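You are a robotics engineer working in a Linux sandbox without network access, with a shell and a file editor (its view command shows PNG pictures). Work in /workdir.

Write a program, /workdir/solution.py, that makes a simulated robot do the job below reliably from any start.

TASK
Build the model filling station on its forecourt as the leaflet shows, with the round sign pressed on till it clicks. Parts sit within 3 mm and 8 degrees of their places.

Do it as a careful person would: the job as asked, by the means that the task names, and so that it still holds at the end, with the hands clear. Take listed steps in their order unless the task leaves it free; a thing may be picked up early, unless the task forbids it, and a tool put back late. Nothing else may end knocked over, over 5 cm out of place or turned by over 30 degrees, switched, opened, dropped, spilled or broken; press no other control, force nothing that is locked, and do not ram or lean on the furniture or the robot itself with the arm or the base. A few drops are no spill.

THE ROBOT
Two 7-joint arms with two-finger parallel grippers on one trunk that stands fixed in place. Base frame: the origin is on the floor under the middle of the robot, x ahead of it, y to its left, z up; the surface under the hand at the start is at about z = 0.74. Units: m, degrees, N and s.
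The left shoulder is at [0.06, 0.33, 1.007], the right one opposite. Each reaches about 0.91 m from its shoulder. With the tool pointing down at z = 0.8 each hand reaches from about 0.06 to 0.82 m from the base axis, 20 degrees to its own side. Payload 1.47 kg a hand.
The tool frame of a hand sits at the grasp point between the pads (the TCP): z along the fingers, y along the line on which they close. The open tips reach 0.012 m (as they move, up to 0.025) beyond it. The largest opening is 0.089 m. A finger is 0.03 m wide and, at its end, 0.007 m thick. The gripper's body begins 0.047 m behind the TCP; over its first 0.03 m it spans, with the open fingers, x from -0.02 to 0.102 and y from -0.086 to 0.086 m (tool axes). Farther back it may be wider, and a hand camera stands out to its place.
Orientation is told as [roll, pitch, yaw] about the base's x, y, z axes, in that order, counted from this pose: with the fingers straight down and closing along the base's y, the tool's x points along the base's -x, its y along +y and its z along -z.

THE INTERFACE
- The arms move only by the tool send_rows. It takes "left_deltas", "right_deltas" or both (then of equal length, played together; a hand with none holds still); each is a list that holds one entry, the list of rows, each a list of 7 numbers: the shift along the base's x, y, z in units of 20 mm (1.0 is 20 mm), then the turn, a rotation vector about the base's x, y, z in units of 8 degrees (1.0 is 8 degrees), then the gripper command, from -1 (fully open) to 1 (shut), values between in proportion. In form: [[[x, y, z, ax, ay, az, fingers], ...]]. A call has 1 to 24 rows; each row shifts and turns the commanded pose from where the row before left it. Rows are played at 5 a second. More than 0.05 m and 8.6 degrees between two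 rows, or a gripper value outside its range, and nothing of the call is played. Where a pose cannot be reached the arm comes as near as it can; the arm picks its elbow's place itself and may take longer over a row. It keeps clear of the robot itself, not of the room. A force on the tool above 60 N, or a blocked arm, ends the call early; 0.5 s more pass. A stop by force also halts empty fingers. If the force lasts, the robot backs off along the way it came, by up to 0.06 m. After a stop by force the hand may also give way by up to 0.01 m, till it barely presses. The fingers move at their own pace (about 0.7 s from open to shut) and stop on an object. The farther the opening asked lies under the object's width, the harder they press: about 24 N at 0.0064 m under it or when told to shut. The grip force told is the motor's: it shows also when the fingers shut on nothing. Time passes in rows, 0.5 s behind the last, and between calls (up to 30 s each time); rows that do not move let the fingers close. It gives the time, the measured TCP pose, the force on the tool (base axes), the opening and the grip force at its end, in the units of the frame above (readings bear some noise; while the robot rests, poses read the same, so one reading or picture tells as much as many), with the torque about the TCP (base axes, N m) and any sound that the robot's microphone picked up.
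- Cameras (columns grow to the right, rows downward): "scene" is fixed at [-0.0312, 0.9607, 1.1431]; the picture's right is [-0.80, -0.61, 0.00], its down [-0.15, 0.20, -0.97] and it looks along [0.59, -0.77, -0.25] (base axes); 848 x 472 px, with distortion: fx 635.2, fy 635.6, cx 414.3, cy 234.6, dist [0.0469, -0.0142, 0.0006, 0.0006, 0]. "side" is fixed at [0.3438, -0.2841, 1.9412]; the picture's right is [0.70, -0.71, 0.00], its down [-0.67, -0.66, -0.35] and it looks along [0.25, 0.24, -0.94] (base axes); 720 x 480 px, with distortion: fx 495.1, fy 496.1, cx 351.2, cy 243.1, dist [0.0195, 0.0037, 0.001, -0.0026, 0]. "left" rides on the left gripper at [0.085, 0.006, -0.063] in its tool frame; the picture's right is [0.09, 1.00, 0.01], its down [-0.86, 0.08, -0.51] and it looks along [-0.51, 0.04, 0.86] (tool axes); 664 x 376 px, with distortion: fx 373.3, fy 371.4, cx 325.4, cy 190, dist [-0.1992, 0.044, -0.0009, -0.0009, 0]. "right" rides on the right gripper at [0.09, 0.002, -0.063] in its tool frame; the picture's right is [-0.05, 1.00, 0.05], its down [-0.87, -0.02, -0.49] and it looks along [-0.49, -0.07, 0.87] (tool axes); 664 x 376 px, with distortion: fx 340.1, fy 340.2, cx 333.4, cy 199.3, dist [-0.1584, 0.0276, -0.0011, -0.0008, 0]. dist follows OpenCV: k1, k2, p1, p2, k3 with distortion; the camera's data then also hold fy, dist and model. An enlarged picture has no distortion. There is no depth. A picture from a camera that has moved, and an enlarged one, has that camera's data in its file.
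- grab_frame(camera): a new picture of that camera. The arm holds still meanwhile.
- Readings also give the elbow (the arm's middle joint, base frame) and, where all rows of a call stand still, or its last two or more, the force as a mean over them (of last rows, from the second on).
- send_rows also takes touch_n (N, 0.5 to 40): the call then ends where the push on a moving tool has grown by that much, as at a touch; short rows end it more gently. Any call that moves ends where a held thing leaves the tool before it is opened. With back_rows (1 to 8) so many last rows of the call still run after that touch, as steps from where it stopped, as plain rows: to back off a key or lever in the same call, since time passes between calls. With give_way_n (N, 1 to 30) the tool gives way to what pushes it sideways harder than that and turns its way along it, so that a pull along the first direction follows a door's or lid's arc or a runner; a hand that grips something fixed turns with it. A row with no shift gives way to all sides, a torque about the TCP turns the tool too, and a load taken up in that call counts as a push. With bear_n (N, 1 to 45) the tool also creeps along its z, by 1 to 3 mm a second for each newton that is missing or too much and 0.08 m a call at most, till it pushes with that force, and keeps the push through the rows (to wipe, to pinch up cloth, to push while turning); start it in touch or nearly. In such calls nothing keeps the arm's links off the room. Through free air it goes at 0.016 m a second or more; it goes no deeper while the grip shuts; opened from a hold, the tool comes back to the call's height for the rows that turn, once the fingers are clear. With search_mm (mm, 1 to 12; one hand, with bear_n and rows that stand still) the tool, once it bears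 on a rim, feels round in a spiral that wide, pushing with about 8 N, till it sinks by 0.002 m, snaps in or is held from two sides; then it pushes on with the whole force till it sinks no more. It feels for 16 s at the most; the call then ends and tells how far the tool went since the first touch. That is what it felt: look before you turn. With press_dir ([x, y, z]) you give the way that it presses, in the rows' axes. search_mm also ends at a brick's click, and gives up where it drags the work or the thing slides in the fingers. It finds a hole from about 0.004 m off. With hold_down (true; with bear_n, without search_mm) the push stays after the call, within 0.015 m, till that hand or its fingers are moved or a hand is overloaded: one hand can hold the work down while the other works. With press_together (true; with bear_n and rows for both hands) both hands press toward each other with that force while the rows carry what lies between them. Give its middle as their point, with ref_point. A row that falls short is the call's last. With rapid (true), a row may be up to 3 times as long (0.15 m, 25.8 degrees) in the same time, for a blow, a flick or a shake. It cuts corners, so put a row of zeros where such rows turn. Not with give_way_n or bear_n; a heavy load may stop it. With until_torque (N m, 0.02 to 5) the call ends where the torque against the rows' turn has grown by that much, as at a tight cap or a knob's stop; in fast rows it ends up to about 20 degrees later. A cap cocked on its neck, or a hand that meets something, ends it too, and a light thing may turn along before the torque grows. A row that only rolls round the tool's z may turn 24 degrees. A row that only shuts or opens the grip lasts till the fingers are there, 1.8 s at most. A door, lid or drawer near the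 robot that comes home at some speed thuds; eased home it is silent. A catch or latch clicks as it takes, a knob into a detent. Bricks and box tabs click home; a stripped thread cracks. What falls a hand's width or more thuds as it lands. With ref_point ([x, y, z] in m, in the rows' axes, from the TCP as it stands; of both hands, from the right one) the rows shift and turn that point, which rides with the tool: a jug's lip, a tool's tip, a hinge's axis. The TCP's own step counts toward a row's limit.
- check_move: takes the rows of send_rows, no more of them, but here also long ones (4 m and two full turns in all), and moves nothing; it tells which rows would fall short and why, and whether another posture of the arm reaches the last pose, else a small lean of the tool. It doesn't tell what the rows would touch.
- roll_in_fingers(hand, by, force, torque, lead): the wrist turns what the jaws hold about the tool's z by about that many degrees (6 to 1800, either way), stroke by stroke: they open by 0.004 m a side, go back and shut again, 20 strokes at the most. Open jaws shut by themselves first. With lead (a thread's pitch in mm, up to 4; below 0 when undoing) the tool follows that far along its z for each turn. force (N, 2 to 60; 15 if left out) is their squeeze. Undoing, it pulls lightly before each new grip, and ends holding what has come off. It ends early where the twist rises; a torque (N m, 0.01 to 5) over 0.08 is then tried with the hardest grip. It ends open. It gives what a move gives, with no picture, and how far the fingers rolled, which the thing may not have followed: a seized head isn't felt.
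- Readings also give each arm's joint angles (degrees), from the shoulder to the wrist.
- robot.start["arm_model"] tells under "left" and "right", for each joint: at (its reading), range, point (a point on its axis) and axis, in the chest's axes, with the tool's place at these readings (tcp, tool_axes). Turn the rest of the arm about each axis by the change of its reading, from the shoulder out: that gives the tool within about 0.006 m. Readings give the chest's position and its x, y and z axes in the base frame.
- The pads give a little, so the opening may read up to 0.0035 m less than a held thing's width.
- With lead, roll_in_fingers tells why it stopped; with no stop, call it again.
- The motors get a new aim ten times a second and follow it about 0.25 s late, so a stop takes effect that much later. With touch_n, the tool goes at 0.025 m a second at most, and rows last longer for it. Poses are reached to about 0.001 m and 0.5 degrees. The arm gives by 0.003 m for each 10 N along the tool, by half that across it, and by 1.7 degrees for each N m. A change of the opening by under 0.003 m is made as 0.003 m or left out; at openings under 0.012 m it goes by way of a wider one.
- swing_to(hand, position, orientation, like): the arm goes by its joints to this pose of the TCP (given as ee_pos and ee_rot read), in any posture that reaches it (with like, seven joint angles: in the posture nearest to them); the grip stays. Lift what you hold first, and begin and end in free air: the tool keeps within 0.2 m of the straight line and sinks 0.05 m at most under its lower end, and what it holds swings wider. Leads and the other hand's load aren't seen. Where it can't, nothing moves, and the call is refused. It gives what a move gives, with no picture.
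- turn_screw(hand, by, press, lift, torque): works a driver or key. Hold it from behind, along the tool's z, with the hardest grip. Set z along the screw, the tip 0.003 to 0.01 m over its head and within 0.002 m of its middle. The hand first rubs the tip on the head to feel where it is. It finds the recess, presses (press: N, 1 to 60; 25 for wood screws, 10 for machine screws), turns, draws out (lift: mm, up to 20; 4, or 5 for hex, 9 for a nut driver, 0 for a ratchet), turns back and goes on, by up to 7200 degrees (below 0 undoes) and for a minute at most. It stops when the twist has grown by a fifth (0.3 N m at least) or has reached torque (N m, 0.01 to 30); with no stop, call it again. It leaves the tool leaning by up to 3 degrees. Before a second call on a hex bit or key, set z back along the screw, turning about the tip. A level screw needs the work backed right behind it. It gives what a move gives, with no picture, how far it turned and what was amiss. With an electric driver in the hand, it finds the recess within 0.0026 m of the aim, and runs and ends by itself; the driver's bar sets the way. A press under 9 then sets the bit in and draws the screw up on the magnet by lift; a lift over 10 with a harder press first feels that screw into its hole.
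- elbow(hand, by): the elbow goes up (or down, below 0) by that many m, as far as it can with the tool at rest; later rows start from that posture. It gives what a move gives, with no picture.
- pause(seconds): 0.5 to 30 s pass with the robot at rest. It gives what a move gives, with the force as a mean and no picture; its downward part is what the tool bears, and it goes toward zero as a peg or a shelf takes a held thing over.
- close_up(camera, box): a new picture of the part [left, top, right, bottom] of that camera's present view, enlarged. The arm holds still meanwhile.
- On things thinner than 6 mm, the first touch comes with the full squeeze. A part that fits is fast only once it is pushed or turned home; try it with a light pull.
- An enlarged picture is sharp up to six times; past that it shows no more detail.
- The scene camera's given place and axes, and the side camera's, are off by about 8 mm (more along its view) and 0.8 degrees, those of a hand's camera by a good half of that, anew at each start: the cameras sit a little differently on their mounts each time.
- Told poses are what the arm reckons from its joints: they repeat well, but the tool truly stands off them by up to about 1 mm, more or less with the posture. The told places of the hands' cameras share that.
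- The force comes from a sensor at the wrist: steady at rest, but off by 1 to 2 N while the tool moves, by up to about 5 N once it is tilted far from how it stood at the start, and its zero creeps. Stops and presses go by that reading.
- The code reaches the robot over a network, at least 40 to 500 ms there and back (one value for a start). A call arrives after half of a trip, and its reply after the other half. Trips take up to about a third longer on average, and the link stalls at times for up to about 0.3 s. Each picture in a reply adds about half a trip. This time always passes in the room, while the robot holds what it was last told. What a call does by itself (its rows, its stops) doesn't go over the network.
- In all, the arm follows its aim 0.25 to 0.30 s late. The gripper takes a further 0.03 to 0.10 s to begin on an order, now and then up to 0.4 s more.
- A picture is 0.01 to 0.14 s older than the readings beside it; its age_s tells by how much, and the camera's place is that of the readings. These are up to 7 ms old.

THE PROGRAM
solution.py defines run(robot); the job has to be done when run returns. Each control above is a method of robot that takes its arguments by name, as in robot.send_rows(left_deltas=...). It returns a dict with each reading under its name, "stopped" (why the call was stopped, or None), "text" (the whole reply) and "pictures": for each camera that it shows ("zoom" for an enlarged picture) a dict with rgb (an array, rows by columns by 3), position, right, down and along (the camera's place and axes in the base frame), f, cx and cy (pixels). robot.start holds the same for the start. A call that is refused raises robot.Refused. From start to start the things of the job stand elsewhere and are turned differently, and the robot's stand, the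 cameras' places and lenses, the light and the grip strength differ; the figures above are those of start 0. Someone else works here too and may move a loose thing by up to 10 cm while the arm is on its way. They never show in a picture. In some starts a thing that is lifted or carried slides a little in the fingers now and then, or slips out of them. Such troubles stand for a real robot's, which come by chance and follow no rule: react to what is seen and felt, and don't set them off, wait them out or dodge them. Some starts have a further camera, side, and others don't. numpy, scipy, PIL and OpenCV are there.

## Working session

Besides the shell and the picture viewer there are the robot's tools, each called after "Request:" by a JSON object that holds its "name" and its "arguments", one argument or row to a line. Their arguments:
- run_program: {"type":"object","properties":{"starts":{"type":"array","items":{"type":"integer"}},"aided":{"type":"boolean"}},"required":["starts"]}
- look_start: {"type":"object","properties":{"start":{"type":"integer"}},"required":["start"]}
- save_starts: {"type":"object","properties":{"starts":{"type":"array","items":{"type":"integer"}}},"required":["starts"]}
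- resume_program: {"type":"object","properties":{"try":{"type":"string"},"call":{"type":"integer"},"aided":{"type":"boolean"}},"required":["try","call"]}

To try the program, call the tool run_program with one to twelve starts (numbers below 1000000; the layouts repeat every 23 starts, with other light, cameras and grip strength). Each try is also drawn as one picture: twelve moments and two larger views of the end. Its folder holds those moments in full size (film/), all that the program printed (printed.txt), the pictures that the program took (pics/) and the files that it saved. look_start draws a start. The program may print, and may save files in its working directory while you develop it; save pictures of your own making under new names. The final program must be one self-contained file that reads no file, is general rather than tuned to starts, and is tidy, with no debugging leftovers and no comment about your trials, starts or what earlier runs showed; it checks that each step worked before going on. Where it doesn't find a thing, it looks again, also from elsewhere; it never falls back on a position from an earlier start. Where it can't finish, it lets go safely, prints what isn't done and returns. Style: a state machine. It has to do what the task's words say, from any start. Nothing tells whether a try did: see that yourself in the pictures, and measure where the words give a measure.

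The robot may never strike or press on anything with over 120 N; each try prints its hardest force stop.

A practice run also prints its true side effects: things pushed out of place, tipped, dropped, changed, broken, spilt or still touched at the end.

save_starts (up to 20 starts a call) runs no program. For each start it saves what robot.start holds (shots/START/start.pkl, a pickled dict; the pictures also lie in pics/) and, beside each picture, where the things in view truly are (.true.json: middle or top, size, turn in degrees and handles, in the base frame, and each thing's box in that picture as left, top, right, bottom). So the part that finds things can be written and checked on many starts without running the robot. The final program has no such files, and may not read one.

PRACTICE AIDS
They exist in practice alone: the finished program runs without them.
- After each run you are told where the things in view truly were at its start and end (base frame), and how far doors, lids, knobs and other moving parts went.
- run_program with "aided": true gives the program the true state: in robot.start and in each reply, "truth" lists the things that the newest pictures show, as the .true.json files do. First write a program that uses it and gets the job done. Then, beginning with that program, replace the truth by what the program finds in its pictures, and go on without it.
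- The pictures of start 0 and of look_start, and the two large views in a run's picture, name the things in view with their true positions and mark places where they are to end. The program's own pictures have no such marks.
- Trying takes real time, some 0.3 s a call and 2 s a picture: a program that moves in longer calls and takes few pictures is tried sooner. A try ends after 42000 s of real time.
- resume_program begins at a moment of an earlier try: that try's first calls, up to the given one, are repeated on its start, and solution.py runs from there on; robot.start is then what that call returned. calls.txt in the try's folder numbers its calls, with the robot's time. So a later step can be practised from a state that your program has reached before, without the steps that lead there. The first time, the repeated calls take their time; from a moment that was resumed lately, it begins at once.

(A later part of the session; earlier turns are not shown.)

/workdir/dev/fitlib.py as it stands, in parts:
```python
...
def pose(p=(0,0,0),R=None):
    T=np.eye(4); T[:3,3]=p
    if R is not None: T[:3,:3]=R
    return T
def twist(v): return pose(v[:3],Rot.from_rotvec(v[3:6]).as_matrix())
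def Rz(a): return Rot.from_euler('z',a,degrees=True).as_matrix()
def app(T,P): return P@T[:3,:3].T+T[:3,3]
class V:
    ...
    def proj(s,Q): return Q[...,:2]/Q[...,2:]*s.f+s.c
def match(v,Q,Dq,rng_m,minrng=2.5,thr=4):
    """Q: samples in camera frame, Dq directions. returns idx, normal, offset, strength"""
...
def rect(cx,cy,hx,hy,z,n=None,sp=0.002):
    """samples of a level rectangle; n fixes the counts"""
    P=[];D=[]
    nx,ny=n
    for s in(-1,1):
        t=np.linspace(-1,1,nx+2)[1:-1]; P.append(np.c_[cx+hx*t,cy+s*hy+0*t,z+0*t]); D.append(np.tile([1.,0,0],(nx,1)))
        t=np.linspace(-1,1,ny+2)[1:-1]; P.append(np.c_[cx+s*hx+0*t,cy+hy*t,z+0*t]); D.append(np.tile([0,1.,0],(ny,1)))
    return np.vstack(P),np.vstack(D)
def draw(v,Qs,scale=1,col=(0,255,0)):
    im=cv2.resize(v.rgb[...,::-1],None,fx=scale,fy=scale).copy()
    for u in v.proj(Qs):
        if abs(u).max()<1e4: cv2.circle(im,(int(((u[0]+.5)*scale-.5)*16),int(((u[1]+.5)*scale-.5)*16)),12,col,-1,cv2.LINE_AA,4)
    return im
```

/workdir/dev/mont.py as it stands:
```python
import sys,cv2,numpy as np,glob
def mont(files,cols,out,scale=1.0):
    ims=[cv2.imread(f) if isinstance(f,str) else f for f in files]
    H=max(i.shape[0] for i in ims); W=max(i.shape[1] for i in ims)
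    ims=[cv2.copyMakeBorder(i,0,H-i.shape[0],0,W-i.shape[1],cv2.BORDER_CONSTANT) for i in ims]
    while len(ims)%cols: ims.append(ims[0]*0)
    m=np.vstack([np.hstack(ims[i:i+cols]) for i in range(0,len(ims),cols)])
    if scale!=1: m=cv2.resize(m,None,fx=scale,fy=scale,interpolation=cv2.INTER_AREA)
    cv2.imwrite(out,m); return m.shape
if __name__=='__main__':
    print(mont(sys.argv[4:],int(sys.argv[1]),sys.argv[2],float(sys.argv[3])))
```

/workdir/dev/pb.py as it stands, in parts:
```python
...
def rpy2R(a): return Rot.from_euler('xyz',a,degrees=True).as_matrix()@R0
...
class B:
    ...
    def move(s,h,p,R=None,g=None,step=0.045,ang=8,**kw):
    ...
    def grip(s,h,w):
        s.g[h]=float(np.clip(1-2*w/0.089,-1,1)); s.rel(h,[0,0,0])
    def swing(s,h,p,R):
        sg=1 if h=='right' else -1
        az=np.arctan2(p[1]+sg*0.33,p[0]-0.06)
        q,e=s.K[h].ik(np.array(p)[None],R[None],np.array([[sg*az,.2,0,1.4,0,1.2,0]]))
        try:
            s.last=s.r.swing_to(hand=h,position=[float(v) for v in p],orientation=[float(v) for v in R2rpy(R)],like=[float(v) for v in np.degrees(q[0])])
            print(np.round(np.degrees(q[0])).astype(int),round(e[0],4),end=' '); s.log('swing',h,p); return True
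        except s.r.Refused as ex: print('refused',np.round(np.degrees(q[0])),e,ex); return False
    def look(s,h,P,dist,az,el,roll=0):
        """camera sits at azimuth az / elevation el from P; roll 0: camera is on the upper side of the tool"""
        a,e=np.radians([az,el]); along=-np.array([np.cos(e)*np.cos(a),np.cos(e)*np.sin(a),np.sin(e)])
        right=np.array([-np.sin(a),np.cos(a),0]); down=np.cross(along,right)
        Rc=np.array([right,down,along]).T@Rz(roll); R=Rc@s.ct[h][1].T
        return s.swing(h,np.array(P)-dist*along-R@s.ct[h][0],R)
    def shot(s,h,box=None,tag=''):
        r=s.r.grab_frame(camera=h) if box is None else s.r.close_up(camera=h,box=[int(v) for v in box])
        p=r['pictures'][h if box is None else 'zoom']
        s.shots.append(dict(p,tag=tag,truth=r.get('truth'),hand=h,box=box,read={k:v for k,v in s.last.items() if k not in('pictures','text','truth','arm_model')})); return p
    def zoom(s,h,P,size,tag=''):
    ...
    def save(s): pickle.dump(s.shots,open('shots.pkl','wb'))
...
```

Request:
{"name": "run_program", "arguments": {
  "starts": [0],
  "aided": true
}}

```text
start 0: the program ran to its end; ended at 152 s after 101 calls; force stops 0; side effects: none; picture: runs/008_start0/film.png
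truly, at the start (base frame, m): shop front middle [0.762, 0.267, 0.786], turned 94.0 degrees; long shop wall middle [0.657, 0.26, 0.786], turned -86.0 degrees; short shop wall middle [0.706, 0.304, 0.786], turned -176.0 degrees; short shop wall middle [0.726, 0.23, 0.786], turned -177.0 degrees; shop roof middle [0.545, 0.312, 0.757], turned 87.0 degrees; red fuel pump middle [0.668, -0.205, 0.777], turned 118.0 degrees; green fuel pump middle [0.674, -0.259, 0.777], turned -28.0 degrees; canopy column middle [0.786, -0.204, 0.798], turned 90.0 degrees; canopy column middle [0.781, -0.237, 0.798], turned 16.0 degrees; station canopy middle [0.605, -0.296, 0.754], turned 138.0 degrees; sign pole middle [0.81, -0.296, 0.798], turned 96.0 degrees; model taxi middle [0.406, 0.304, 0.756], turned -155.0 degrees; round sign middle [0.622, -0.224, 0.754], turned -103.0 degrees; plaster forecourt middle [0.626, -0.005, 0.758], turned -86.0 degrees; blue project board middle [0.656, -0.003, 0.75], turned -86.0 degrees
truly, at the end (base frame, m): shop front middle [0.762, 0.267, 0.786], turned 94.0 degrees; long shop wall middle [0.657, 0.26, 0.786], turned -86.0 degrees; short shop wall middle [0.706, 0.304, 0.786], turned -176.0 degrees; short shop wall middle [0.726, 0.23, 0.786], turned -177.0 degrees; shop roof middle [0.545, 0.312, 0.757], turned 87.0 degrees; red fuel pump middle [0.668, -0.205, 0.777], turned 118.0 degrees; green fuel pump middle [0.674, -0.259, 0.777], turned -28.0 degrees; canopy column middle [0.786, -0.204, 0.798], turned 90.0 degrees; canopy column middle [0.781, -0.237, 0.798], turned 16.0 degrees; station canopy middle [0.605, -0.296, 0.754], turned 138.0 degrees; sign pole middle [0.81, -0.296, 0.798], turned 96.0 degrees; model taxi middle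 [0.414, 0.346, 0.756], turned -169.0 degrees; round sign middle [0.622, -0.224, 0.754], turned -103.0 degrees; plaster forecourt middle [0.626, -0.005, 0.758], turned -86.0 degrees; blue project board middle [0.656, -0.003, 0.75], turned -86.0 degrees
4925, 0.0074, 0.8836] [-10.2, 64.9, 168.3] None F [-0.1, 0.1, -0.7] w 0.0889 0.0 q [  48   11    2  135 -111   48  140] t 74.3 []
[ 31  47   0  54   5  77 -65] 0.0 swing left [ 0.6386 -0.042   0.9391] -> [0.6382, -0.042, 0.9389] [-0.4, 5.4, 85.1] None F [-0.3, 0.2, -0.4] w 0.0889 0.1 q [ 30  46   2  54   4  76 -64] t 80.2 []
[  5   3   0 120  -5  26   4] 0.0 swing left [0.6514 0.2826 1.0127] -> [0.6514, 0.2819, 1.0127] [-2.8, 32.5, 174.1] None F [-0.2, 0.1, -0.2] w 0.0889 0.0 q [  6   3  -2 120  -5  25   4] t 84.3 []
[ 12  20   0 160  11 -71  -5] 0.0 swing left [0.5377 0.2826 0.9105] -> [0.5377, 0.282, 0.9107] [-13.8, 69.8, 165.0] None F [-0.2, 0.1, -0.4] w 0.0889 0.2 q [ 12  20   0 160  11 -71  -5] t 90.3 []
[ -31   30    0  106   75   77 -139] 0.0 swing left [0.6298 0.4169 0.9105] -> [0.6302, 0.4167, 0.9103] [-13.5, 69.8, 105.4] None F [-0.3, 0.3, -0.1] w 0.0889 0.0 q [ -31   30    0  106   75   76 -139] t 97.7 []
[ 42  37   0  95 -68  85 128] 0.0 swing left [0.6079 0.1358 0.9105] -> [0.6085, 0.1354, 0.9103] [-12.8, 70.0, -134.3] None F [0.2, 0.4, -0.1] w 0.0889 0.0 q [ 44  37  -2  95 -67  84 128] t 107.0 []
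[  7  46   0  49   5  82 -59] 0.0 swing left [0.7358 0.2333 0.9822] -> [0.7359, 0.2325, 0.9822] [-0.3, 5.4, 115.0] None F [-0.4, 0.2, -0.1] w 0.0889 0.1 q [  6  46   1  49   4  82 -58] t 114.8 []
[ 5 30  0 84 -3 56 11] 0.0 swing left [0.7123 0.285  0.9388] -> [0.7126, 0.284, 0.9392] [-0.4, 10.4, -175.2] None F [-0.2, 0.1, 0.1] w 0.0889 0.2 q [ 5 30  0 84 -2 56 11] t 120.3 []
[  1 -43   0 162  -1  29  -3] 0.0 swing left [0.4314 0.3226 0.9927] -> [0.4319, 0.3222, 0.9929] [-2.9, 32.5, 174.2] None F [-0.3, 0.0, -0.2] w 0.0889 0.1 q [  1 -43   0 162  -1  29  -3] t 125.9 []
[ -53   21    0  134   63   86 -162] 0.0 swing left [0.415  0.4478 0.8546] -> [0.4151, 0.4475, 0.8542] [-18.2, 74.6, 101.0] None F [-0.5, -0.2, -0.2] w 0.0889 0.0 q [ -52   21   -1  134   63   86 -162] t 131.7 []
[ 59  22   0 132 -59  88 153] 0.0 swing left [0.3932 0.1848 0.8546] -> [0.3935, 0.1846, 0.8541] [-17.8, 74.6, -139.0] None F [0.1, 0.2, -0.1] w 0.0889 0.1 q [ 57  22   1 132 -59  89 153] t 140.5 []
[  1   4   0 115   0  61  -4] 0.0 swing left [0.5471 0.3226 0.9571] -> [0.5476, 0.322, 0.957] [0.3, 0.4, 175.2] None F [-0.2, 0.1, -0.3] w 0.0889 0.1 q [ 10   4  -9 114   1  62  -5] t 146.3 []
[  9   1   0 118   1  61 -57] 0.0 swing left [0.5245 0.2582 0.9571] -> [0.5251, 0.257, 0.957] [0.2, 0.4, 114.8] None F [0.0, -0.1, -0.3] w 0.0889 0.1 q [ 12   1  -4 118   1  62 -57] t 150.0 []
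```

```bash
cd /workdir; cat > dev/show.py <<'E'
import sys,pickle; sys.path.insert(0,'/workdir/dev')
from mont import mont
import cv2
S=pickle.load(open(sys.argv[1]+'/shots.pkl','rb'))
if len(sys.argv)==2: print([(i,s['tag']) for i,s in enumerate(S)]); sys.exit()
sel=[]
for a in sys.argv[4:]:
    sel+=[int(a)] if a.isdigit() else [i for i,s in enumerate(S) if s['tag']==a]
ims=[]
for i in sel:
    im=S[i]['rgb'][...,::-1].copy(); cv2.putText(im,str(i),(5,22),0,.8,(0,255,255),2); ims.append(im)
print(mont(ims,int(sys.argv[2]),'/workdir/tmp/m.png',float(sys.argv[3])))
E
python3 dev/show.py runs/008_start0 3 0.8 coltop poletop "round sign"
```

```text
(1508, 1594, 3)
```

View /workdir/tmp/m.png

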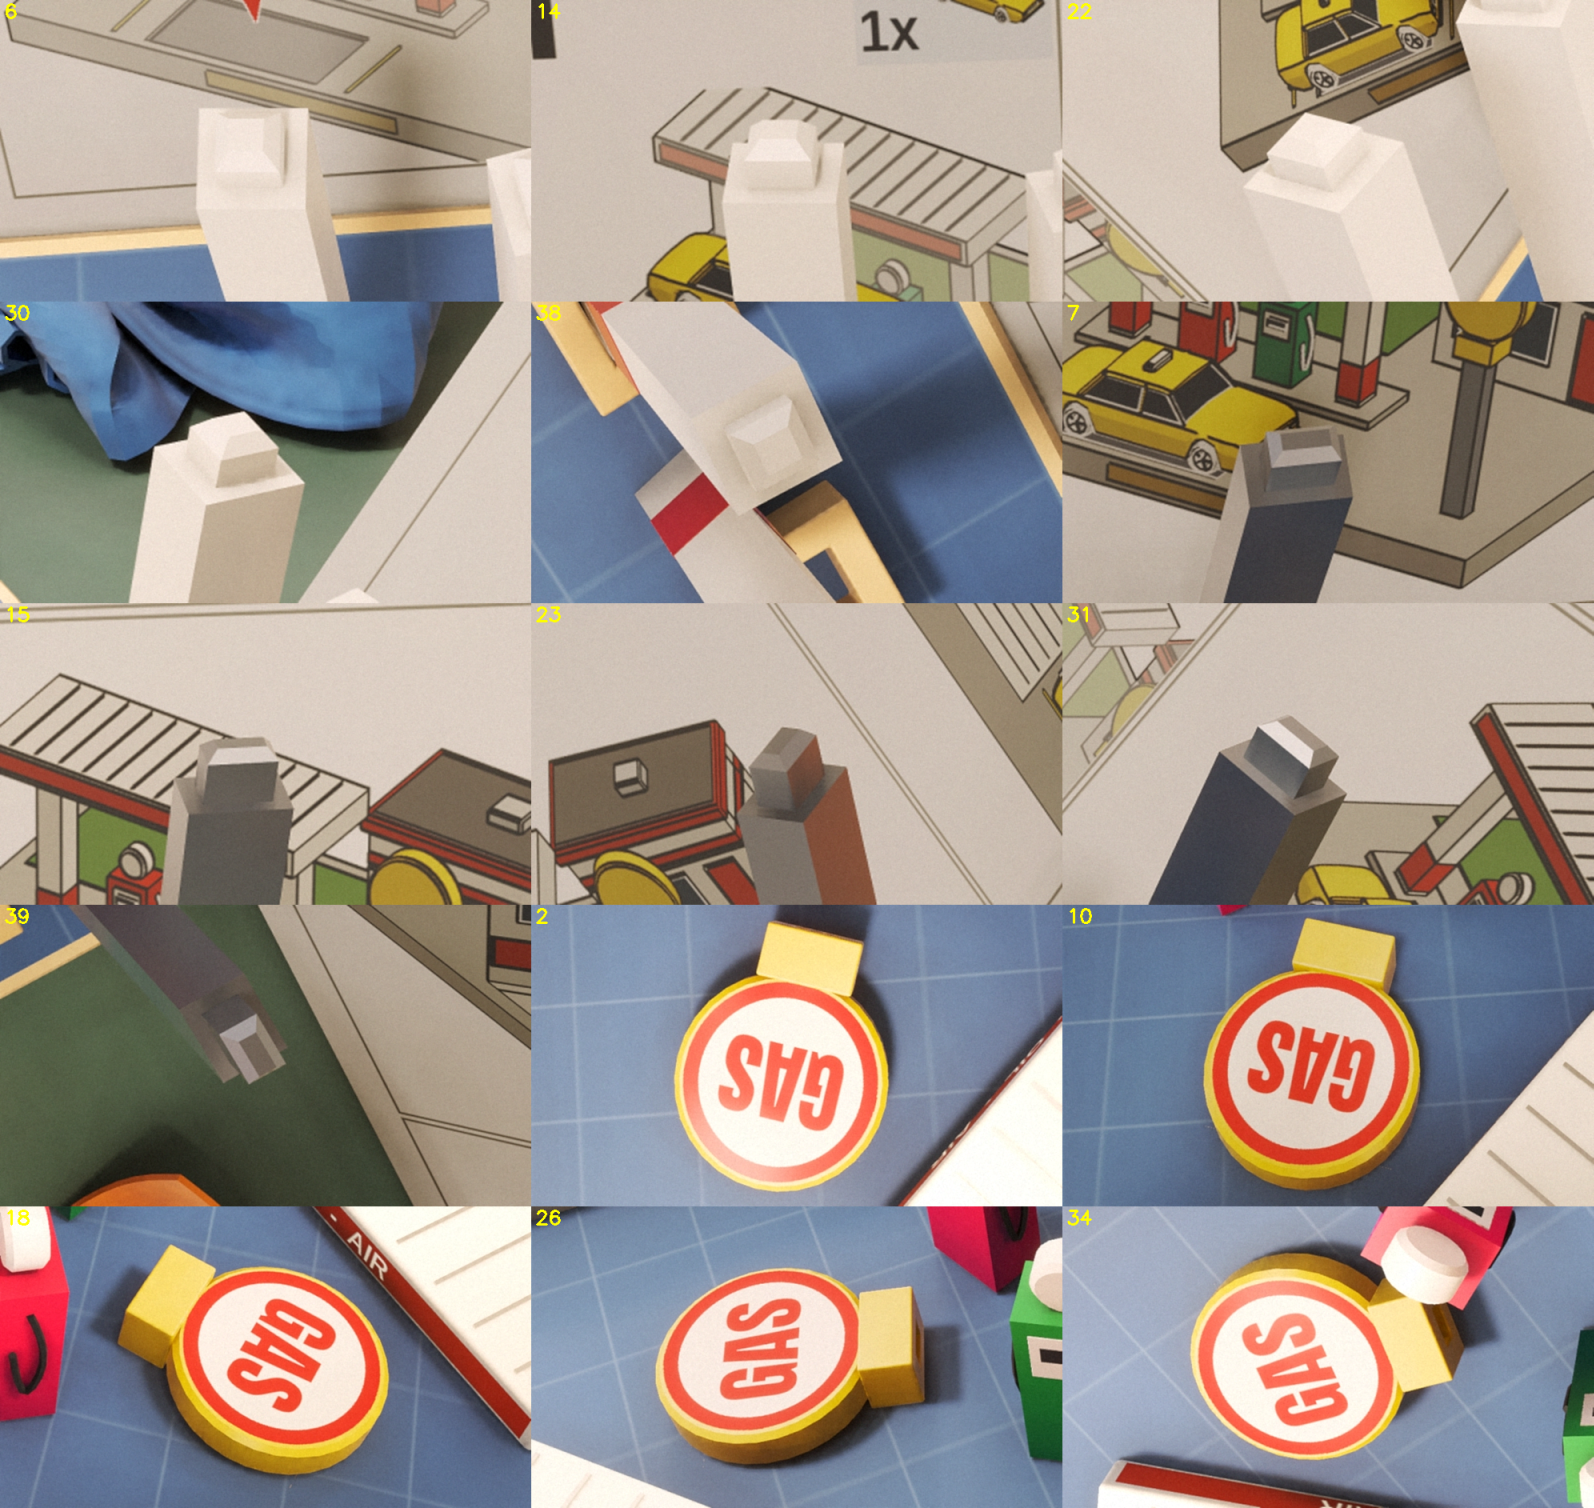

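```bash
cd /workdir; python3 dev/show.py runs/008_start0 4 0.65 "red fuel pump" "long shop wall" "shop front" 46 47 62
```

```text
(1225, 1726, 3)
```

View /workdir/tmp/m.png

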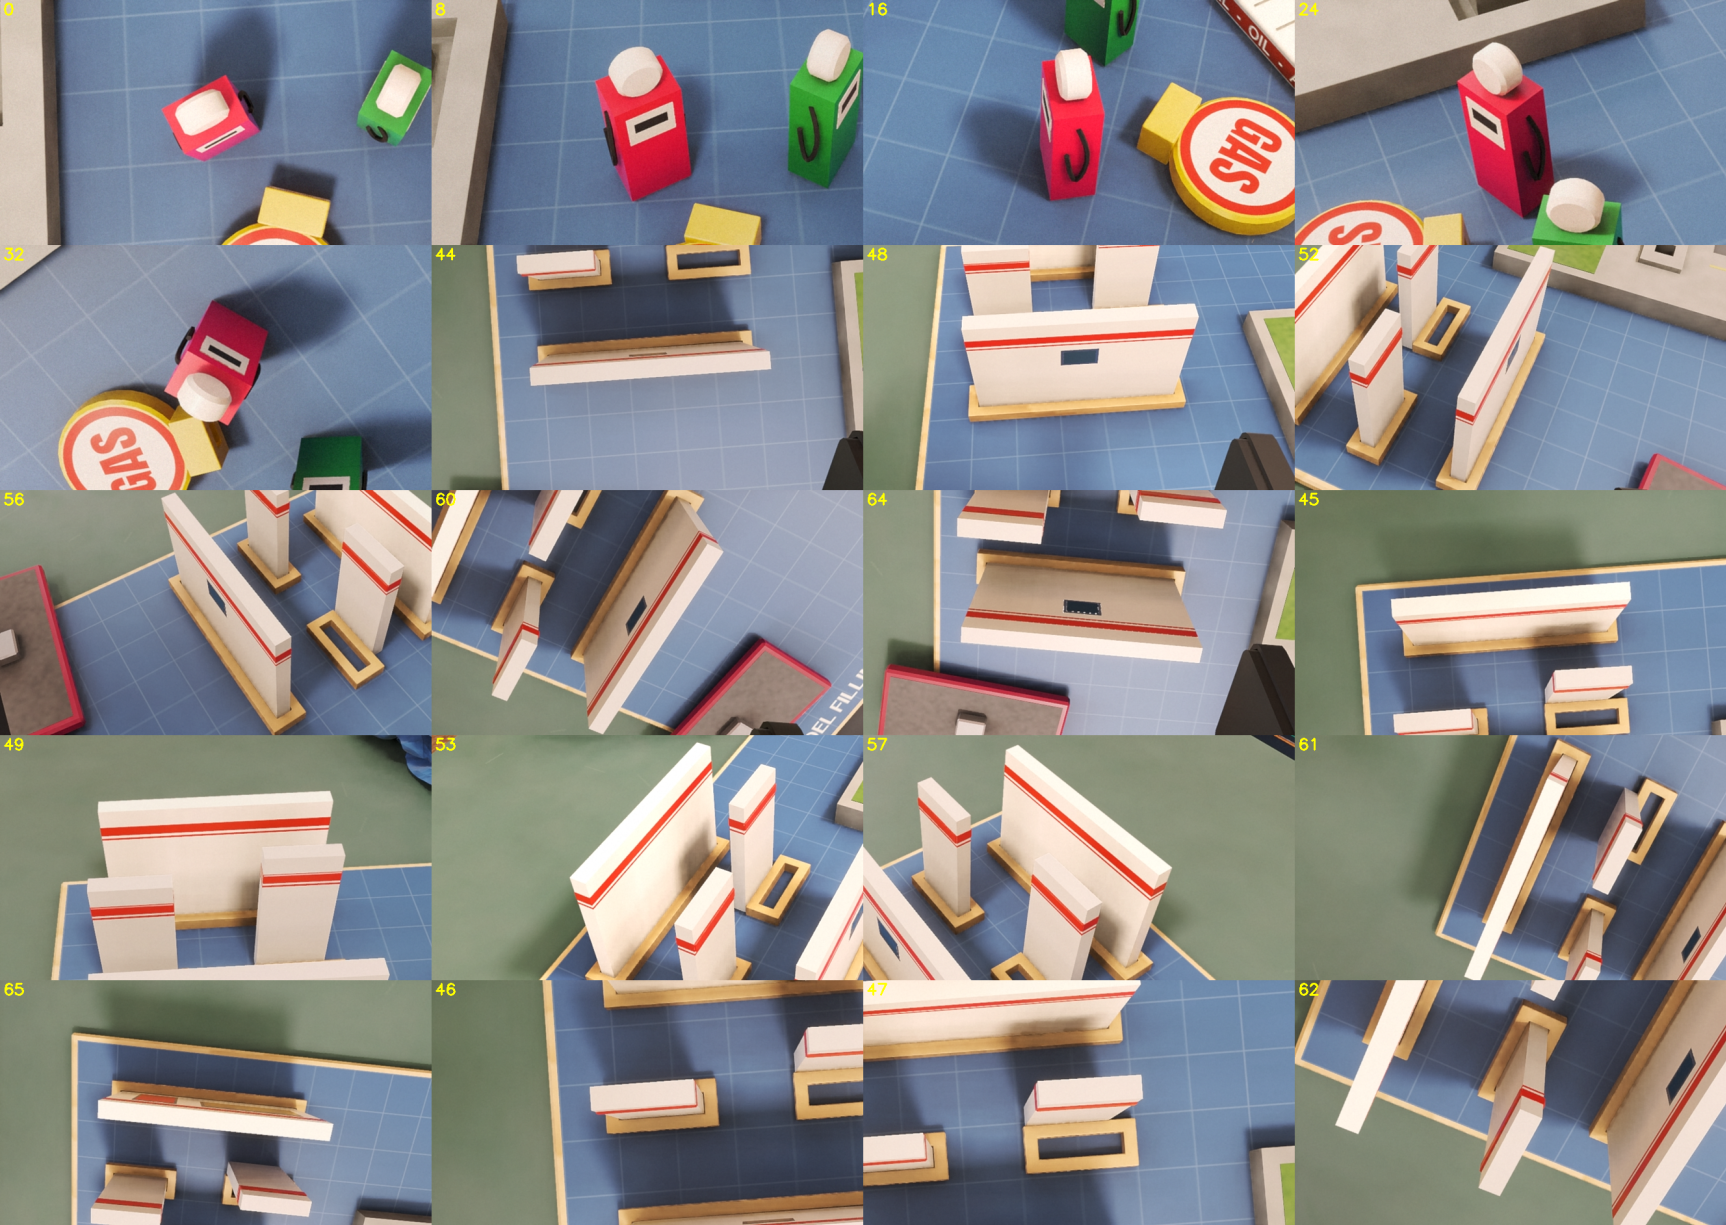

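```bash
cd /workdir; cat >> dev/fitlib.py <<'E'
E3=np.eye(3)
def seg(a,b,n1,n2,n):
    t=np.linspace(0,1,n+2)[1:-1,None]; a=np.array(a,float); b=np.array(b,float); d=(b-a)/np.linalg.norm(b-a)
    return np.hstack([a+(b-a)*t,np.tile(np.r_[d,n1,n2],(n,1))])
def box(c,h,n=12,skip_bottom=False):
    o=[];c=np.array(c,float)
    for i in range(3):
        j,k=(i+1)%3,(i+2)%3
        for s in(-1,1):
            for t in(-1,1):
                m=c+s*h[j]*E3[j]+t*h[k]*E3[k]
                if skip_bottom and i!=2 and m[2]<c[2]: continue
                o.append(seg(m-h[i]*E3[i],m+h[i]*E3[i],s*E3[j],t*E3[k],n))
    return np.vstack(o)
def band(hx,hy,z,n=10):
    return np.vstack([seg([-hx,s*hy,z],[hx,s*hy,z],s*E3[1],s*E3[1],n) for s in(-1,1)]+[seg([s*hx,-hy,z],[s*hx,hy,z],s*E3[0],s*E3[0],n) for s in(-1,1)])
def decal(x0,x1,z0,z1,y,n=8):
    N=np.sign(y)*E3[1]; p=[[x0,y,z0],[x1,y,z0],[x1,y,z1],[x0,y,z1]]
    return np.vstack([seg(p[i],p[(i+1)%4],N,N,n) for i in range(4)])
def ring(cz,r,y,rim=True,n=48):
    a=np.arange(n)*2*np.pi/n; rad=np.c_[np.cos(a),0*a,np.sin(a)]; N=np.tile(np.sign(y)*E3[1],(n,1))
    return np.hstack([rad*r+[0,y,cz],np.c_[-np.sin(a),0*a,np.cos(a)],N,rad if rim else N])
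def visible(M,T):
    eye=np.linalg.inv(T)[:3,3]; d=eye-M[:,:3]; d/=np.linalg.norm(d,axis=1)[:,None]
    return np.maximum((d*M[:,6:9]).sum(1),(d*M[:,9:12]).sum(1))>0.12
def measure(views,fn,d0,T0,free,rngs=(.003,.002,.001,.0006,.0005),dof=(0,1,5),fixed=()):
    """fn(d)->edge table in mm. views have .C camera pose."""
    d=np.array(d0,float); x=np.zeros(6); dof=list(dof); fr=[i for i in range(len(d)) if i not in fixed]
    def mod(d): M=fn(d).copy(); M[:,:3]/=1000; return M
    def Tp(x): return pose(x[:3]+T0[:3,3],Rot.from_rotvec(x[3:]).as_matrix()@T0[:3,:3])
    for it,rng in enumerate(rngs):
        M=mod(d); Ms=[]
        for v in views:
            T=np.linalg.inv(v.C)@Tp(x); k=np.where(visible(M,T))[0]
            m=match(v,app(T,M[k,:3]),M[k,3:6]@T[:3,:3].T,rng); Ms.append((k[m[0]],)+tuple(m[1:]))
        dims=free and it>0
        def res(y):
            xx=x.copy(); xx[dof]=y[:len(dof)]; dd=d.copy()
            if dims: dd[fr]=y[len(dof):]*1000
            P=mod(dd)[:,:3]; o=[]
            for v,m in zip(views,Ms):
                Q=app(np.linalg.inv(v.C)@Tp(xx),P[m[0]]); o.append(((v.proj(Q)*m[1]).sum(1)-m[2])*Q[:,2]/v.f*1000)
            return np.r_[np.concatenate(o),(dd-d0)*0.1]
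        s=least_squares(res,np.r_[x[dof],d[fr]/1000 if dims else []],loss='cauchy',f_scale=rng*300,x_scale=1e-3,max_nfev=15)
        x[dof]=s.x[:len(dof)]
        if dims: d[fr]=s.x[len(dof):]*1000
    T=Tp(x); print('  pose',np.round(T[:3,3],4),np.round(Rot.from_matrix(T[:3,:3]).as_euler('xyz',degrees=True),2),'dims',np.round(d,2),'res',np.median(abs(s.fun)).round(3))
    M=mod(d); ims=[]
    for v in views:
        Tc=np.linalg.inv(v.C)@T; ims.append(draw(v,app(Tc,M[visible(M,Tc),:3])))
    return T,d,ims
def rectify(v,T,o,ex,ey,w,h,k=6):
    X,Y=np.meshgrid(np.arange(w*k)/k,np.arange(h*k)[::-1]/k); P=(np.array(o)+X[...,None]*np.array(ex)+Y[...,None]*np.array(ey))/1000
    uv=v.proj(app(np.linalg.inv(v.C)@T,P)).astype('f4'); return cv2.remap(v.rgb[...,::-1].copy(),uv[...,0],uv[...,1],cv2.INTER_LINEAR)
FCR=[(0,0,150,95,0),(-68,57,75,31,.4),(82,58,55.3,26.3,0),(82,58,46.7,17.7,0),(-100,-12,6.3,6.3,4),(20,-12,6.3,6.3,4),(-60,-12,10.3,7.3,4),(-20,-12,10.3,7.3,4),(118,-62,6.3,4.3,0)]
def calib(views,F):
    o=[rect(*(np.array(r)/1000),n=(max(4,int(r[2])),max(4,int(r[3])))) for r in FCR]; P=np.vstack([a for a,b in o]); D=np.vstack([b for a,b in o]); x=np.zeros(6)
    for rng in(.008,.005,.003,.002,.001,.0007):
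        Ms=[]
        for v in views:
            T=np.linalg.inv(v.T@twist(x))@F; Ms.append(match(v,app(T,P),D@T[:3,:3].T,rng))
        s=least_squares(lambda y:np.concatenate([(v.proj(app(np.linalg.inv(v.T@twist(y))@F,P[m[0]]))*m[1]).sum(1)-m[2] for v,m in zip(views,Ms)]),x,loss='cauchy',f_scale=max(.4,rng*600),x_scale=1e-3); x=s.x
    print('calib',np.round(x*1000,2),np.median(abs(s.fun))); return x
E
cat > /tmp/pm.py <<'E'
import sys; sys.path.insert(0,'dev')
from fitlib import *
from mont import mont
S=[V(s) for s in pickle.load(open('runs/008_start0/shots.pkl','rb'))]
F=pose([.626,-.00486,.76339],Rz(-86+np.degrees(.00213)))
X={'right':np.array([3.05,2.66,.91,5.44,-2.77,2.44])/1000,'left':calib([v for v in S if v.d['tag']=='fc'],F)}
for v in S: v.C=v.T@twist(X[v.d['hand']])
G=lambda *n:[v for v in S if v.d['tag'] in n]
zb=.76339-.016; out=[]
wall=lambda d:np.vstack([box([0,0,d[2]/2],[d[0]/2,d[1]/2,d[2]/2],skip_bottom=True)]+[band(d[0]/2,d[1]/2,z) for z in d[3:5]])
print('long'); TL,d,ims=measure(G('long shop wall'),lambda d:np.vstack([wall(d)]+[decal(-d[5],d[5],d[6],d[7],s*d[1]/2) for s in(-1,1)]),[110,8,76,68,63,10,44,54],pose([.657,.26,zb],Rz(-86)),1); out+=ims[1:3]
print('front'); TF,d,ims=measure(G('shop front'),wall,[110,8,76,68,63],pose([.762,.267,zb],Rz(94)),1)
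print('short'); TS,d,ims=measure(G('short shop wall'),wall,[35,8,76,68,63],pose([.706,.304,zb],Rz(-86)),1); out+=ims[4:5]
print('short'); T,d,ims=measure(G('short shop wall'),wall,[35,8,76,68,63],pose([.726,.23,zb],Rz(-87)),1); out+=ims[7:8]
pump=lambda d:np.vstack([box([0,0,d[2]/2],[d[0]/2,d[1]/2,d[2]/2])]+[decal(-d[3],d[3],d[4],d[5],s*d[1]/2) for s in(-1,1)])
print('pump'); TP,d,ims=measure(G('red fuel pump'),pump,[20,14,47,7,31,42],pose([.668,-.205,zb],Rz(118)),1); out+=ims[1:3]
col=lambda d:np.vstack([box([0,0,d[2]/2],[d[0]/2,d[1]/2,d[2]/2]),band(d[0]/2,d[1]/2,d[3]),band(d[0]/2,d[1]/2,d[4]),box([0,0,d[2]+d[6]/2],[d[5]/2,d[5]/2,d[6]/2],skip_bottom=True)])
print('col'); TC,d,ims=measure(G('canopy column','coltop'),col,[12,12,96,13,27,7,3.5],pose([.781,-.237,zb],Rz(16)),1); out+=ims[2:4]
print('col'); T,d,ims=measure(G('canopy column','coltop'),col,[12,12,96,13,27,7,3.5],pose([.786,-.204,zb],Rz(90)),1)
pole=lambda d:np.vstack([box([0,0,d[2]/2],[d[0]/2,d[1]/2,d[2]/2]),box([0,0,d[2]+d[5]/2],[d[3]/2,d[4]/2,d[5]/2],skip_bottom=True)])
print('pole'); T,d,ims=measure(G('sign pole','poletop'),pole,[12,8,94,8,4.5,4.5],pose([.81,-.296,zb],Rz(96)),1); out+=ims[3:4]
print('canopy'); TN,d,ims=measure(G('station canopy'),lambda d:box([0,0,d[2]/2],[d[0]/2,d[1]/2,d[2]/2]),[156,54,12],pose([.605,-.296,zb],Rz(138)),1); out+=ims[2:4]
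sign=lambda d:np.vstack([box([0,0,d[2]/2],[d[0]/2,d[1]/2,d[2]/2])]+[ring(d[3],d[4],s*d[5]/2) for s in(-1,1)]+[ring(d[3],r,s*d[5]/2,False) for s in(-1,1) for r in d[6:8]])
Rs=Rz(-103)@Rot.from_euler('x',93,degrees=True).as_matrix()
print('sign'); T,d,ims=measure(G('round sign'),sign,[20,14,11,31,22,10,20.5,17],pose(np.array([.622,-.224,.7535])-Rs@[0,0,.0265],Rs),1,dof=range(6)); out+=ims[2:5]
mont(out,4,'tmp/m.png',.65)
r=[rectify(G('long shop wall')[1],TL,[-60,-4,-2],[1,0,0],[0,0,1],120,82),rectify(G('red fuel pump')[1],TP,[15,7,-2],[-1,0,0],[0,0,1],30,82),rectify(G('canopy column')[1],TC,[-6,15,-2],[0,-1,0],[0,0,1],30,110)[-492:]]
cv2.imwrite('tmp/m2.png',np.hstack(r))
E
python3 /tmp/pm.py
```

```text
calib [-1.13  2.09 -0.36  0.97  2.4   1.49] 0.1976440289851098
long
  pose [0.657  0.2597 0.7474] [  0.     0.   -86.25] dims [110.14   8.1   76.23  67.09  62.25   9.43  42.72  55.33] res 0.111
front
  pose [0.7616 0.2673 0.7474] [ 0.    0.   94.09] dims [110.18   8.19  76.09  67.05  62.18] res 0.118
short
  pose [0.7059 0.3033 0.7474] [  0.     0.   -85.65] dims [35.28  8.06 76.04 67.14 61.76] res 0.12
short
  pose [0.7258 0.2295 0.7474] [  0.     0.   -86.61] dims [35.05  7.97 76.03 67.09 61.55] res 0.119
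pump
  pose [ 0.6684 -0.2048  0.7474] [  0.     0.   117.84] dims [20.13 14.07 45.88  7.16 29.3  42.07] res 0.056
col
  pose [ 0.7814 -0.2372  0.7474] [ 0.    0.   15.69] dims [12.14 12.15 96.   15.91 26.66  7.27  3.57] res 0.114
col
  pose [ 0.7857 -0.2039  0.7474] [ 0.    0.   90.05] dims [12.2  12.15 96.14 16.03 27.05  7.03  3.31] res 0.105
pole
  pose [ 0.8098 -0.2955  0.7474] [ 0.    0.   96.64] dims [12.05  7.81 93.89  8.11  4.51  4.91] res 0.114
canopy
  pose [ 0.6048 -0.2955  0.7474] [  0.    0.  137.9] dims [155.76  53.68  11.28] res 0.145
sign
  pose [ 0.6473 -0.2294  0.7548] [  92.64    0.11 -103.48] dims [20.01 13.57 10.92 30.94 21.57 10.32 19.98 16.95] res 0.077
```

View /workdir/tmp/m.png

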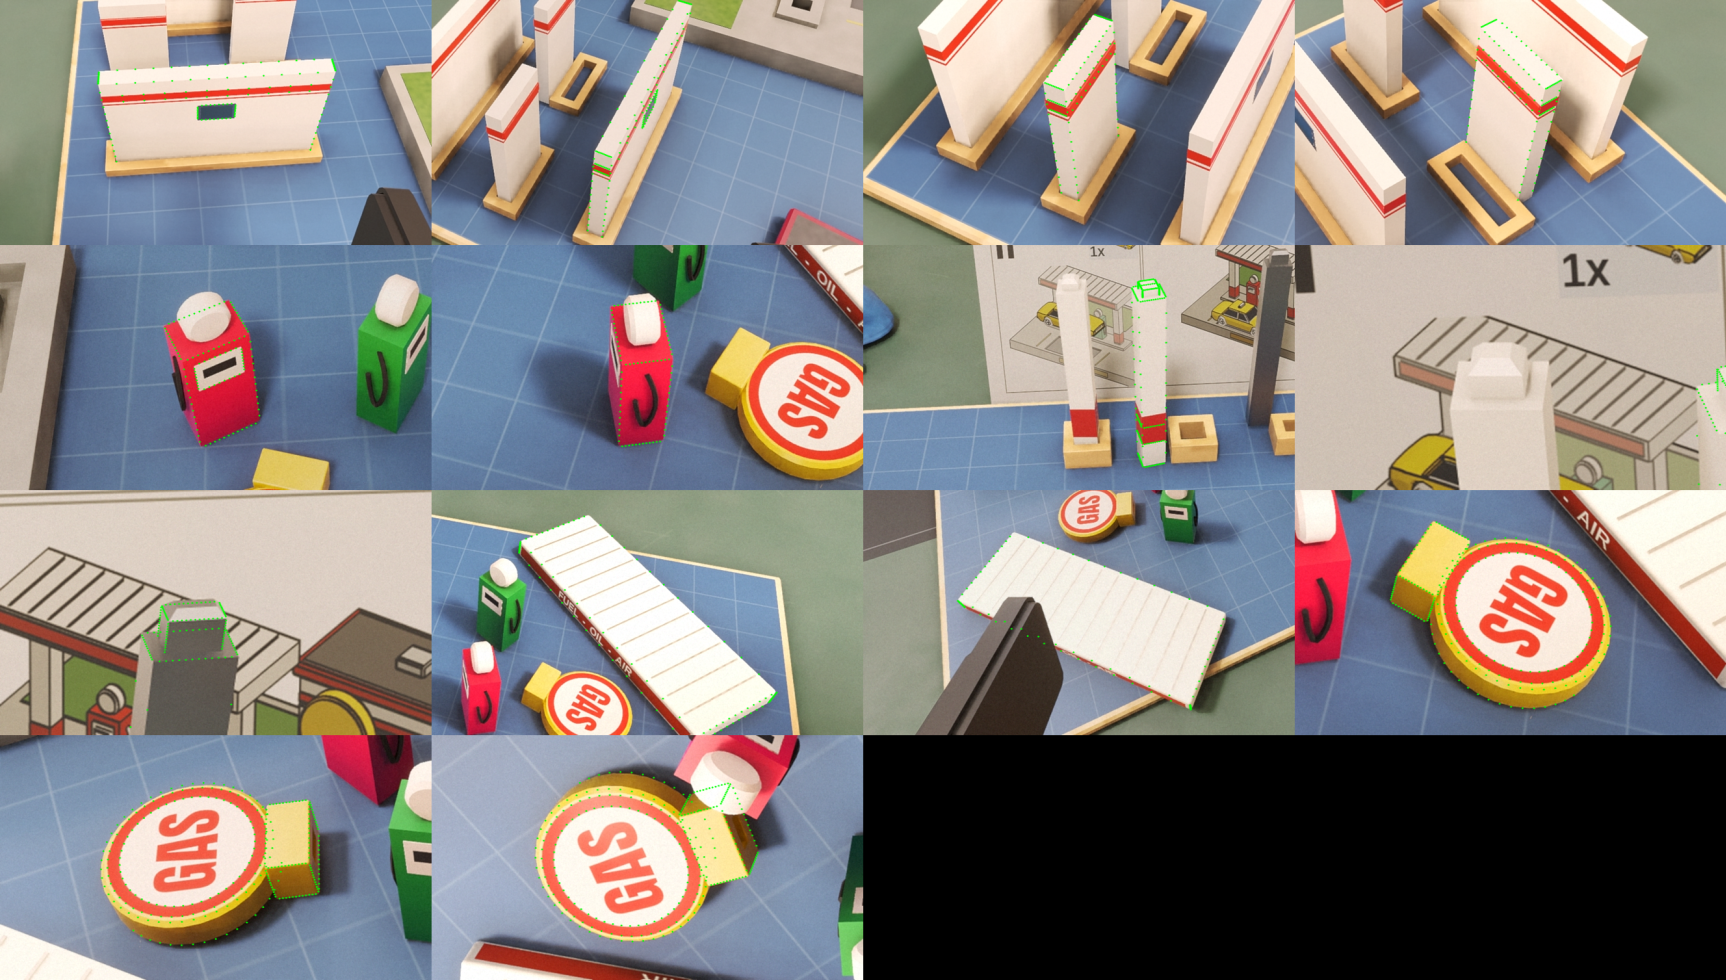

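```bash
cd /workdir; cat dev/pb.py > solution.py; cat >> solution.py <<'E'
def run(robot):
    b=B(robot)
    try: go(b,robot)
    finally: b.save()
def tip(w): return 0.012+np.sqrt(.055**2-(w/2-.009)**2)-.042
def now(b,n):
    r=b.r.grab_frame(camera='side'); return [t for t in r['truth'] if t['name']==n][0]
def fetch(b,h,n,w,dz,yawoff=0,off=(0,0)):
    for k in range(2):
        t=now(b,n); yaw=t['yaw']+yawoff; yaw=(yaw-90)%180+90; R=rpy2R([0,0,yaw]); c=np.array(t['centre'])+Rz(t['yaw'])@[*off,0]
        p=np.array([c[0],c[1],t['foot_top_z'][0]+dz+tip(w)])
        if k==0: b.swing(h,p+[0,0,.15],R); b.grip(h,w+.012)
        b.move(h,p+[0,0,.05],R)
    b.move(h,p,R,touch_n=5); b.grip(h,0); b.move(h,p+[0,0,.2]); return p,R
def back(b,h,p,R,w):
    b.swing(h,p+[0,0,.2],R); b.move(h,p+[0,0,.02],R); b.move(h,p,R,touch_n=3); b.grip(h,w+.012); b.move(h,p+[0,0,.2])
def go(b,robot):
    b.swing('right',[0.5,-0.12,1.0],rpy2R([0,0,90]))
    b.swing('left',[0.45,0.35,1.05],rpy2R([0,0,180]))
    P=np.array([0.5,-0.12,1.04])
    b.look('left',P,0.42,90,10)
    for w in(.089,.06,.03,.01):
        b.grip('right',w); b.zoom('left',P,.17,'gx')
    b.swing('right',[0.5,-0.12,1.0],rpy2R([0,0,180]))
    b.zoom('left',P+[0,0,.03],.24,'gy'); b.shot('left',[0,0,664,376],'gy')
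    b.shot('right',[0,0,664,376],'own')
    b.grip('right',.054); b.shot('right',[0,0,664,376],'own')
    S=np.array([0.52,-0.12,1.0]); Rs=Rot.from_euler('x',90,degrees=True).as_matrix()@rpy2R([0,0,90])
    for n,w,dz,off in(('station canopy',.054,.002,(0,0)),('round sign',.044,.002,(0,-.0045))):
        p,R=fetch(b,'right',n,w,dz,90 if 'sign' in n else 0,off)
        b.shot('right',[0,0,664,376],'own')
        b.swing('right',S,Rs)
        for az,el in((90,10),(110,35)):
            b.look('left',S+[0,.02,0],0.3,az,el); b.zoom('left',S+[0,.02,0],.18 if 'can' in n else .08,n)
        if 'sign' in n:
            b.swing('right',S,rpy2R([0,0,90])); b.look('left',S+[0,0,-.015],0.3,90,10); b.zoom('left',S+[0,0,-.015],.06,n)
            b.swing('right',S,rpy2R([0,0,270])); b.zoom('left',S+[0,0,-.015],.06,n)
        back(b,'right',p,R,w)
    b.look('right',[.93,-.27,.86],.45,180,45); b.shot('right',[0,0,664,376],'leaf')
    b.zoom('right',[.9,-.3,.82],.12,'leaf'); b.zoom('right',[.88,-.2,.8],.12,'leaf')
    b.look('right',[.9,-.27,.86],.4,180,70); b.shot('right',[0,0,664,376],'leaf')
    b.swing('right',[0.45,-0.35,1.05],rpy2R([0,0,180]))
    b.swing('left',[0.45,0.35,1.05],rpy2R([0,0,180]))
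    S=np.array([0.52,0.12,1.0]); Rs=Rot.from_euler('x',-90,degrees=True).as_matrix()@rpy2R([0,0,-90])
    for n,w,dz,off in(('shop roof',.057,.004,(0,0)),('model taxi',.042,.008,(0,0))):
        p,R=fetch(b,'left',n,w,dz,0,off)
        b.shot('left',[0,0,664,376],'own')
        b.swing('left',S,Rs)
        for az,el in((-90,10),(-110,35)):
            b.look('right',S+[0,-.02,0],0.3,az,el); b.zoom('right',S+[0,-.02,0],.14,n)
        b.look('right',S+[0,0,-.015],0.33,-90,8)
        for y in(180,270):
            b.swing('left',S,rpy2R([0,0,y])); b.zoom('right',S+[0,0,-.01],.075,n)
        back(b,'left',p,R,w)
E
```

```text
(no output)
```

Request:
{"name": "run_program", "arguments": {
  "starts": [0],
  "aided": true
}}

```text
start 0: the program ran to its end; ended at 221 s after 120 calls; force stops 0; side effects: none; picture: runs/009_start0/film.png
truly, at the start (base frame, m): shop front middle [0.762, 0.267, 0.786], turned 94.0 degrees; long shop wall middle [0.657, 0.26, 0.786], turned -86.0 degrees; short shop wall middle [0.706, 0.304, 0.786], turned -176.0 degrees; short shop wall middle [0.726, 0.23, 0.786], turned -177.0 degrees; shop roof middle [0.545, 0.312, 0.757], turned 87.0 degrees; red fuel pump middle [0.668, -0.205, 0.777], turned 118.0 degrees; green fuel pump middle [0.674, -0.259, 0.777], turned -28.0 degrees; canopy column middle [0.786, -0.204, 0.798], turned 90.0 degrees; canopy column middle [0.781, -0.237, 0.798], turned 16.0 degrees; station canopy middle [0.605, -0.296, 0.754], turned 138.0 degrees; sign pole middle [0.81, -0.296, 0.798], turned 96.0 degrees; model taxi middle [0.406, 0.304, 0.756], turned -155.0 degrees; round sign middle [0.622, -0.224, 0.754], turned -103.0 degrees; plaster forecourt middle [0.626,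 -0.005, 0.758], turned -86.0 degrees; blue project board middle [0.656, -0.003, 0.75], turned -86.0 degrees
truly, at the end (base frame, m): shop front middle [0.762, 0.267, 0.786], turned 94.0 degrees; long shop wall middle [0.657, 0.26, 0.786], turned -86.0 degrees; short shop wall middle [0.706, 0.304, 0.786], turned -176.0 degrees; short shop wall middle [0.726, 0.23, 0.786], turned -177.0 degrees; shop roof middle [0.545, 0.311, 0.757], turned 87.0 degrees; red fuel pump middle [0.668, -0.205, 0.777], turned 118.0 degrees; green fuel pump middle [0.674, -0.259, 0.777], turned -28.0 degrees; canopy column middle [0.786, -0.204, 0.798], turned 90.0 degrees; canopy column middle [0.781, -0.237, 0.798], turned 16.0 degrees; station canopy middle [0.605, -0.286, 0.754], turned 143.0 degrees; sign pole middle [0.81, -0.296, 0.798], turned 96.0 degrees; model taxi middle [0.406, 0.304, 0.756], turned -155.0 degrees; round sign middle [0.62, -0.233, 0.754], turned -105.0 degrees; plaster forecourt middle [0.626, -0.005, 0.758], turned -86.0 degrees; blue project board middle [0.656, -0.003, 0.75], turned -86.0 degrees
left [0.406  0.304  0.7717] -> [0.4056, 0.3033, 0.7711] [0.4, 0.0, -155.0] None F [0.2, 0.2, 0.1] w 0.054 0.1 q [  4   1   1 155   1  24  28] t 187.4 []
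rel left [0 0 0] -> [0.4056, 0.3033, 0.7714] [0.4, 0.0, -155.0] None F [-0.2, 0.0, 0.0] w 0.0421 23.9 q [  4   1   1 155   1  24  29] t 189.7 []
move left [0.406  0.304  0.9717] -> [0.4054, 0.3038, 0.9713] [0.4, 0.0, -155.0] None F [0.1, 0.0, -1.4] w 0.0421 24.2 q [  3 -24   1 140   1  64  29] t 191.7 []
[ -5  17   0 124  86  93  40] 0.0 swing left [0.52 0.12 1.  ] -> [0.5201, 0.12, 0.9994] [-124.9, -89.8, 34.8] None F [-0.5, 0.0, -1.2] w 0.0421 24.1 q [ -6  17   1 124  86  93  40] t 195.3 []
[  -4   29    0  123   98  108 -153] 0.0 swing right [ 0.5266 -0.1069  0.9882] -> [0.5268, -0.1065, 0.9883] [174.7, 70.5, 81.3] None F [0.4, 0.3, -0.9] w 0.0554 0.0 q [  -5   29    1  123   98  107 -153] t 196.7 []
[  11  -22    0  150  107   60 -134] 0.0 swing right [ 0.4604 -0.0831  1.0768] -> [0.4601, -0.0833, 1.0767] [27.9, 83.7, -84.7] None F [0.3, 0.3, -0.4] w 0.0554 0.1 q [  10  -22    0  150  107   61 -134] t 199.7 []
[  -5   34    0  121   97  110 -155] 0.0 swing right [ 0.5266 -0.1161  0.9702] -> [0.5269, -0.1162, 0.9699] [175.2, 68.6, 81.8] None F [0.2, 0.0, -0.6] w 0.0554 0.0 q [  -6   34    1  121   97  110 -155] t 202.9 []
[ 25   6   0 105   0  70  25] 0.0 swing left [0.52 0.12 1.  ] -> [0.5201, 0.1199, 1.0003] [0.1, 0.2, -180.0] None F [0.3, 0.0, -0.9] w 0.0421 24.1 q [ 17   6   8 105  -1  69  25] t 205.9 []
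[ 25   6   0 105   0  70 115] 0.0 swing left [0.52 0.12 1.  ] -> [0.5201, 0.1201, 1.0001] [0.2, 0.0, -90.0] None F [0.0, -0.1, -1.1] w 0.0421 23.1 q [ 20   6   5 105  -1  70 115] t 209.6 []
[  4 -24   0 140   0  65  29] 0.0 swing left [0.406  0.304  0.9717] -> [0.4055, 0.3046, 0.9716] [0.0, -0.1, -154.8] None F [0.0, 0.1, -1.3] w 0.0421 23.8 q [  4 -24   0 140   0  64  29] t 213.2 []
move left [0.406  0.304  0.7917] -> [0.406, 0.3035, 0.7916] [0.1, 0.1, -155.3] None F [0.0, -0.1, -1.3] w 0.0421 23.5 q [  4  -3   1 154   0  28  29] t 215.1 []
move left [0.406  0.304  0.7717] -> [0.4062, 0.3037, 0.7718] [0.1, 0.1, -154.8] None F [-0.2, 0.0, -1.1] w 0.0421 23.8 q [  4   1   1 154   0  24  29] t 216.9 []
rel left [0 0 0] -> [0.4063, 0.3036, 0.772] [-0.3, 0.0, -154.8] None F [0.0, 0.3, -0.4] w 0.0544 0.0 q [  4   1   1 154  -1  25  30] t 218.4 []
move left [0.406  0.304  0.9717] -> [0.4059, 0.3045, 0.971] [-0.3, 0.1, -154.8] None F [0.1, 0.2, -0.4] w 0.0544 0.1 q [  4 -24   1 140   0  64  29] t 220.4 []
```

```bash
cd /workdir; grep -n "refused\|hold\|left the\|stop\|touch" runs/009_start0/printed.txt | cut -c1-260; python3 dev/show.py runs/009_start0 3 0.8 "station canopy" "round sign" "shop roof" "model taxi"
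```

```text
3:refused [ -18.   23.    0.  121.   88.  117. -146.] [9.29808765e-16] it found no way there; nothing moved
31:move right [ 0.6176 -0.223   0.7714] -> [0.6176, -0.223, 0.7812] [0.0, -0.1, 167.1] stopped in row 2 (right hand): the force on the tool changed by as much as was asked; the commanded pose now lies on the row's line, as far along as the tool got F [-0.4, -0
33:move right [ 0.6176 -0.223   0.9714] -> [0.6165, -0.2236, 0.8663] [0.0, 0.1, 167.1] stopped in row 3 (right hand): the held thing left the tool; the commanded pose is now the measured one F [-0.3, -0.1, -0.1] w 0.0 19.4 q [ 10  24   1 102   0  54  24] t 79.
42:move right [ 0.6176 -0.223   0.7714] -> [0.6179, -0.2226, 0.7837] [0.0, -0.2, 166.9] stopped in row 1 (right hand): the force on the tool changed by as much as was asked; the commanded pose now lies on the row's line, as far along as the tool got F [-0.1, 0
(1508, 1594, 3)
```

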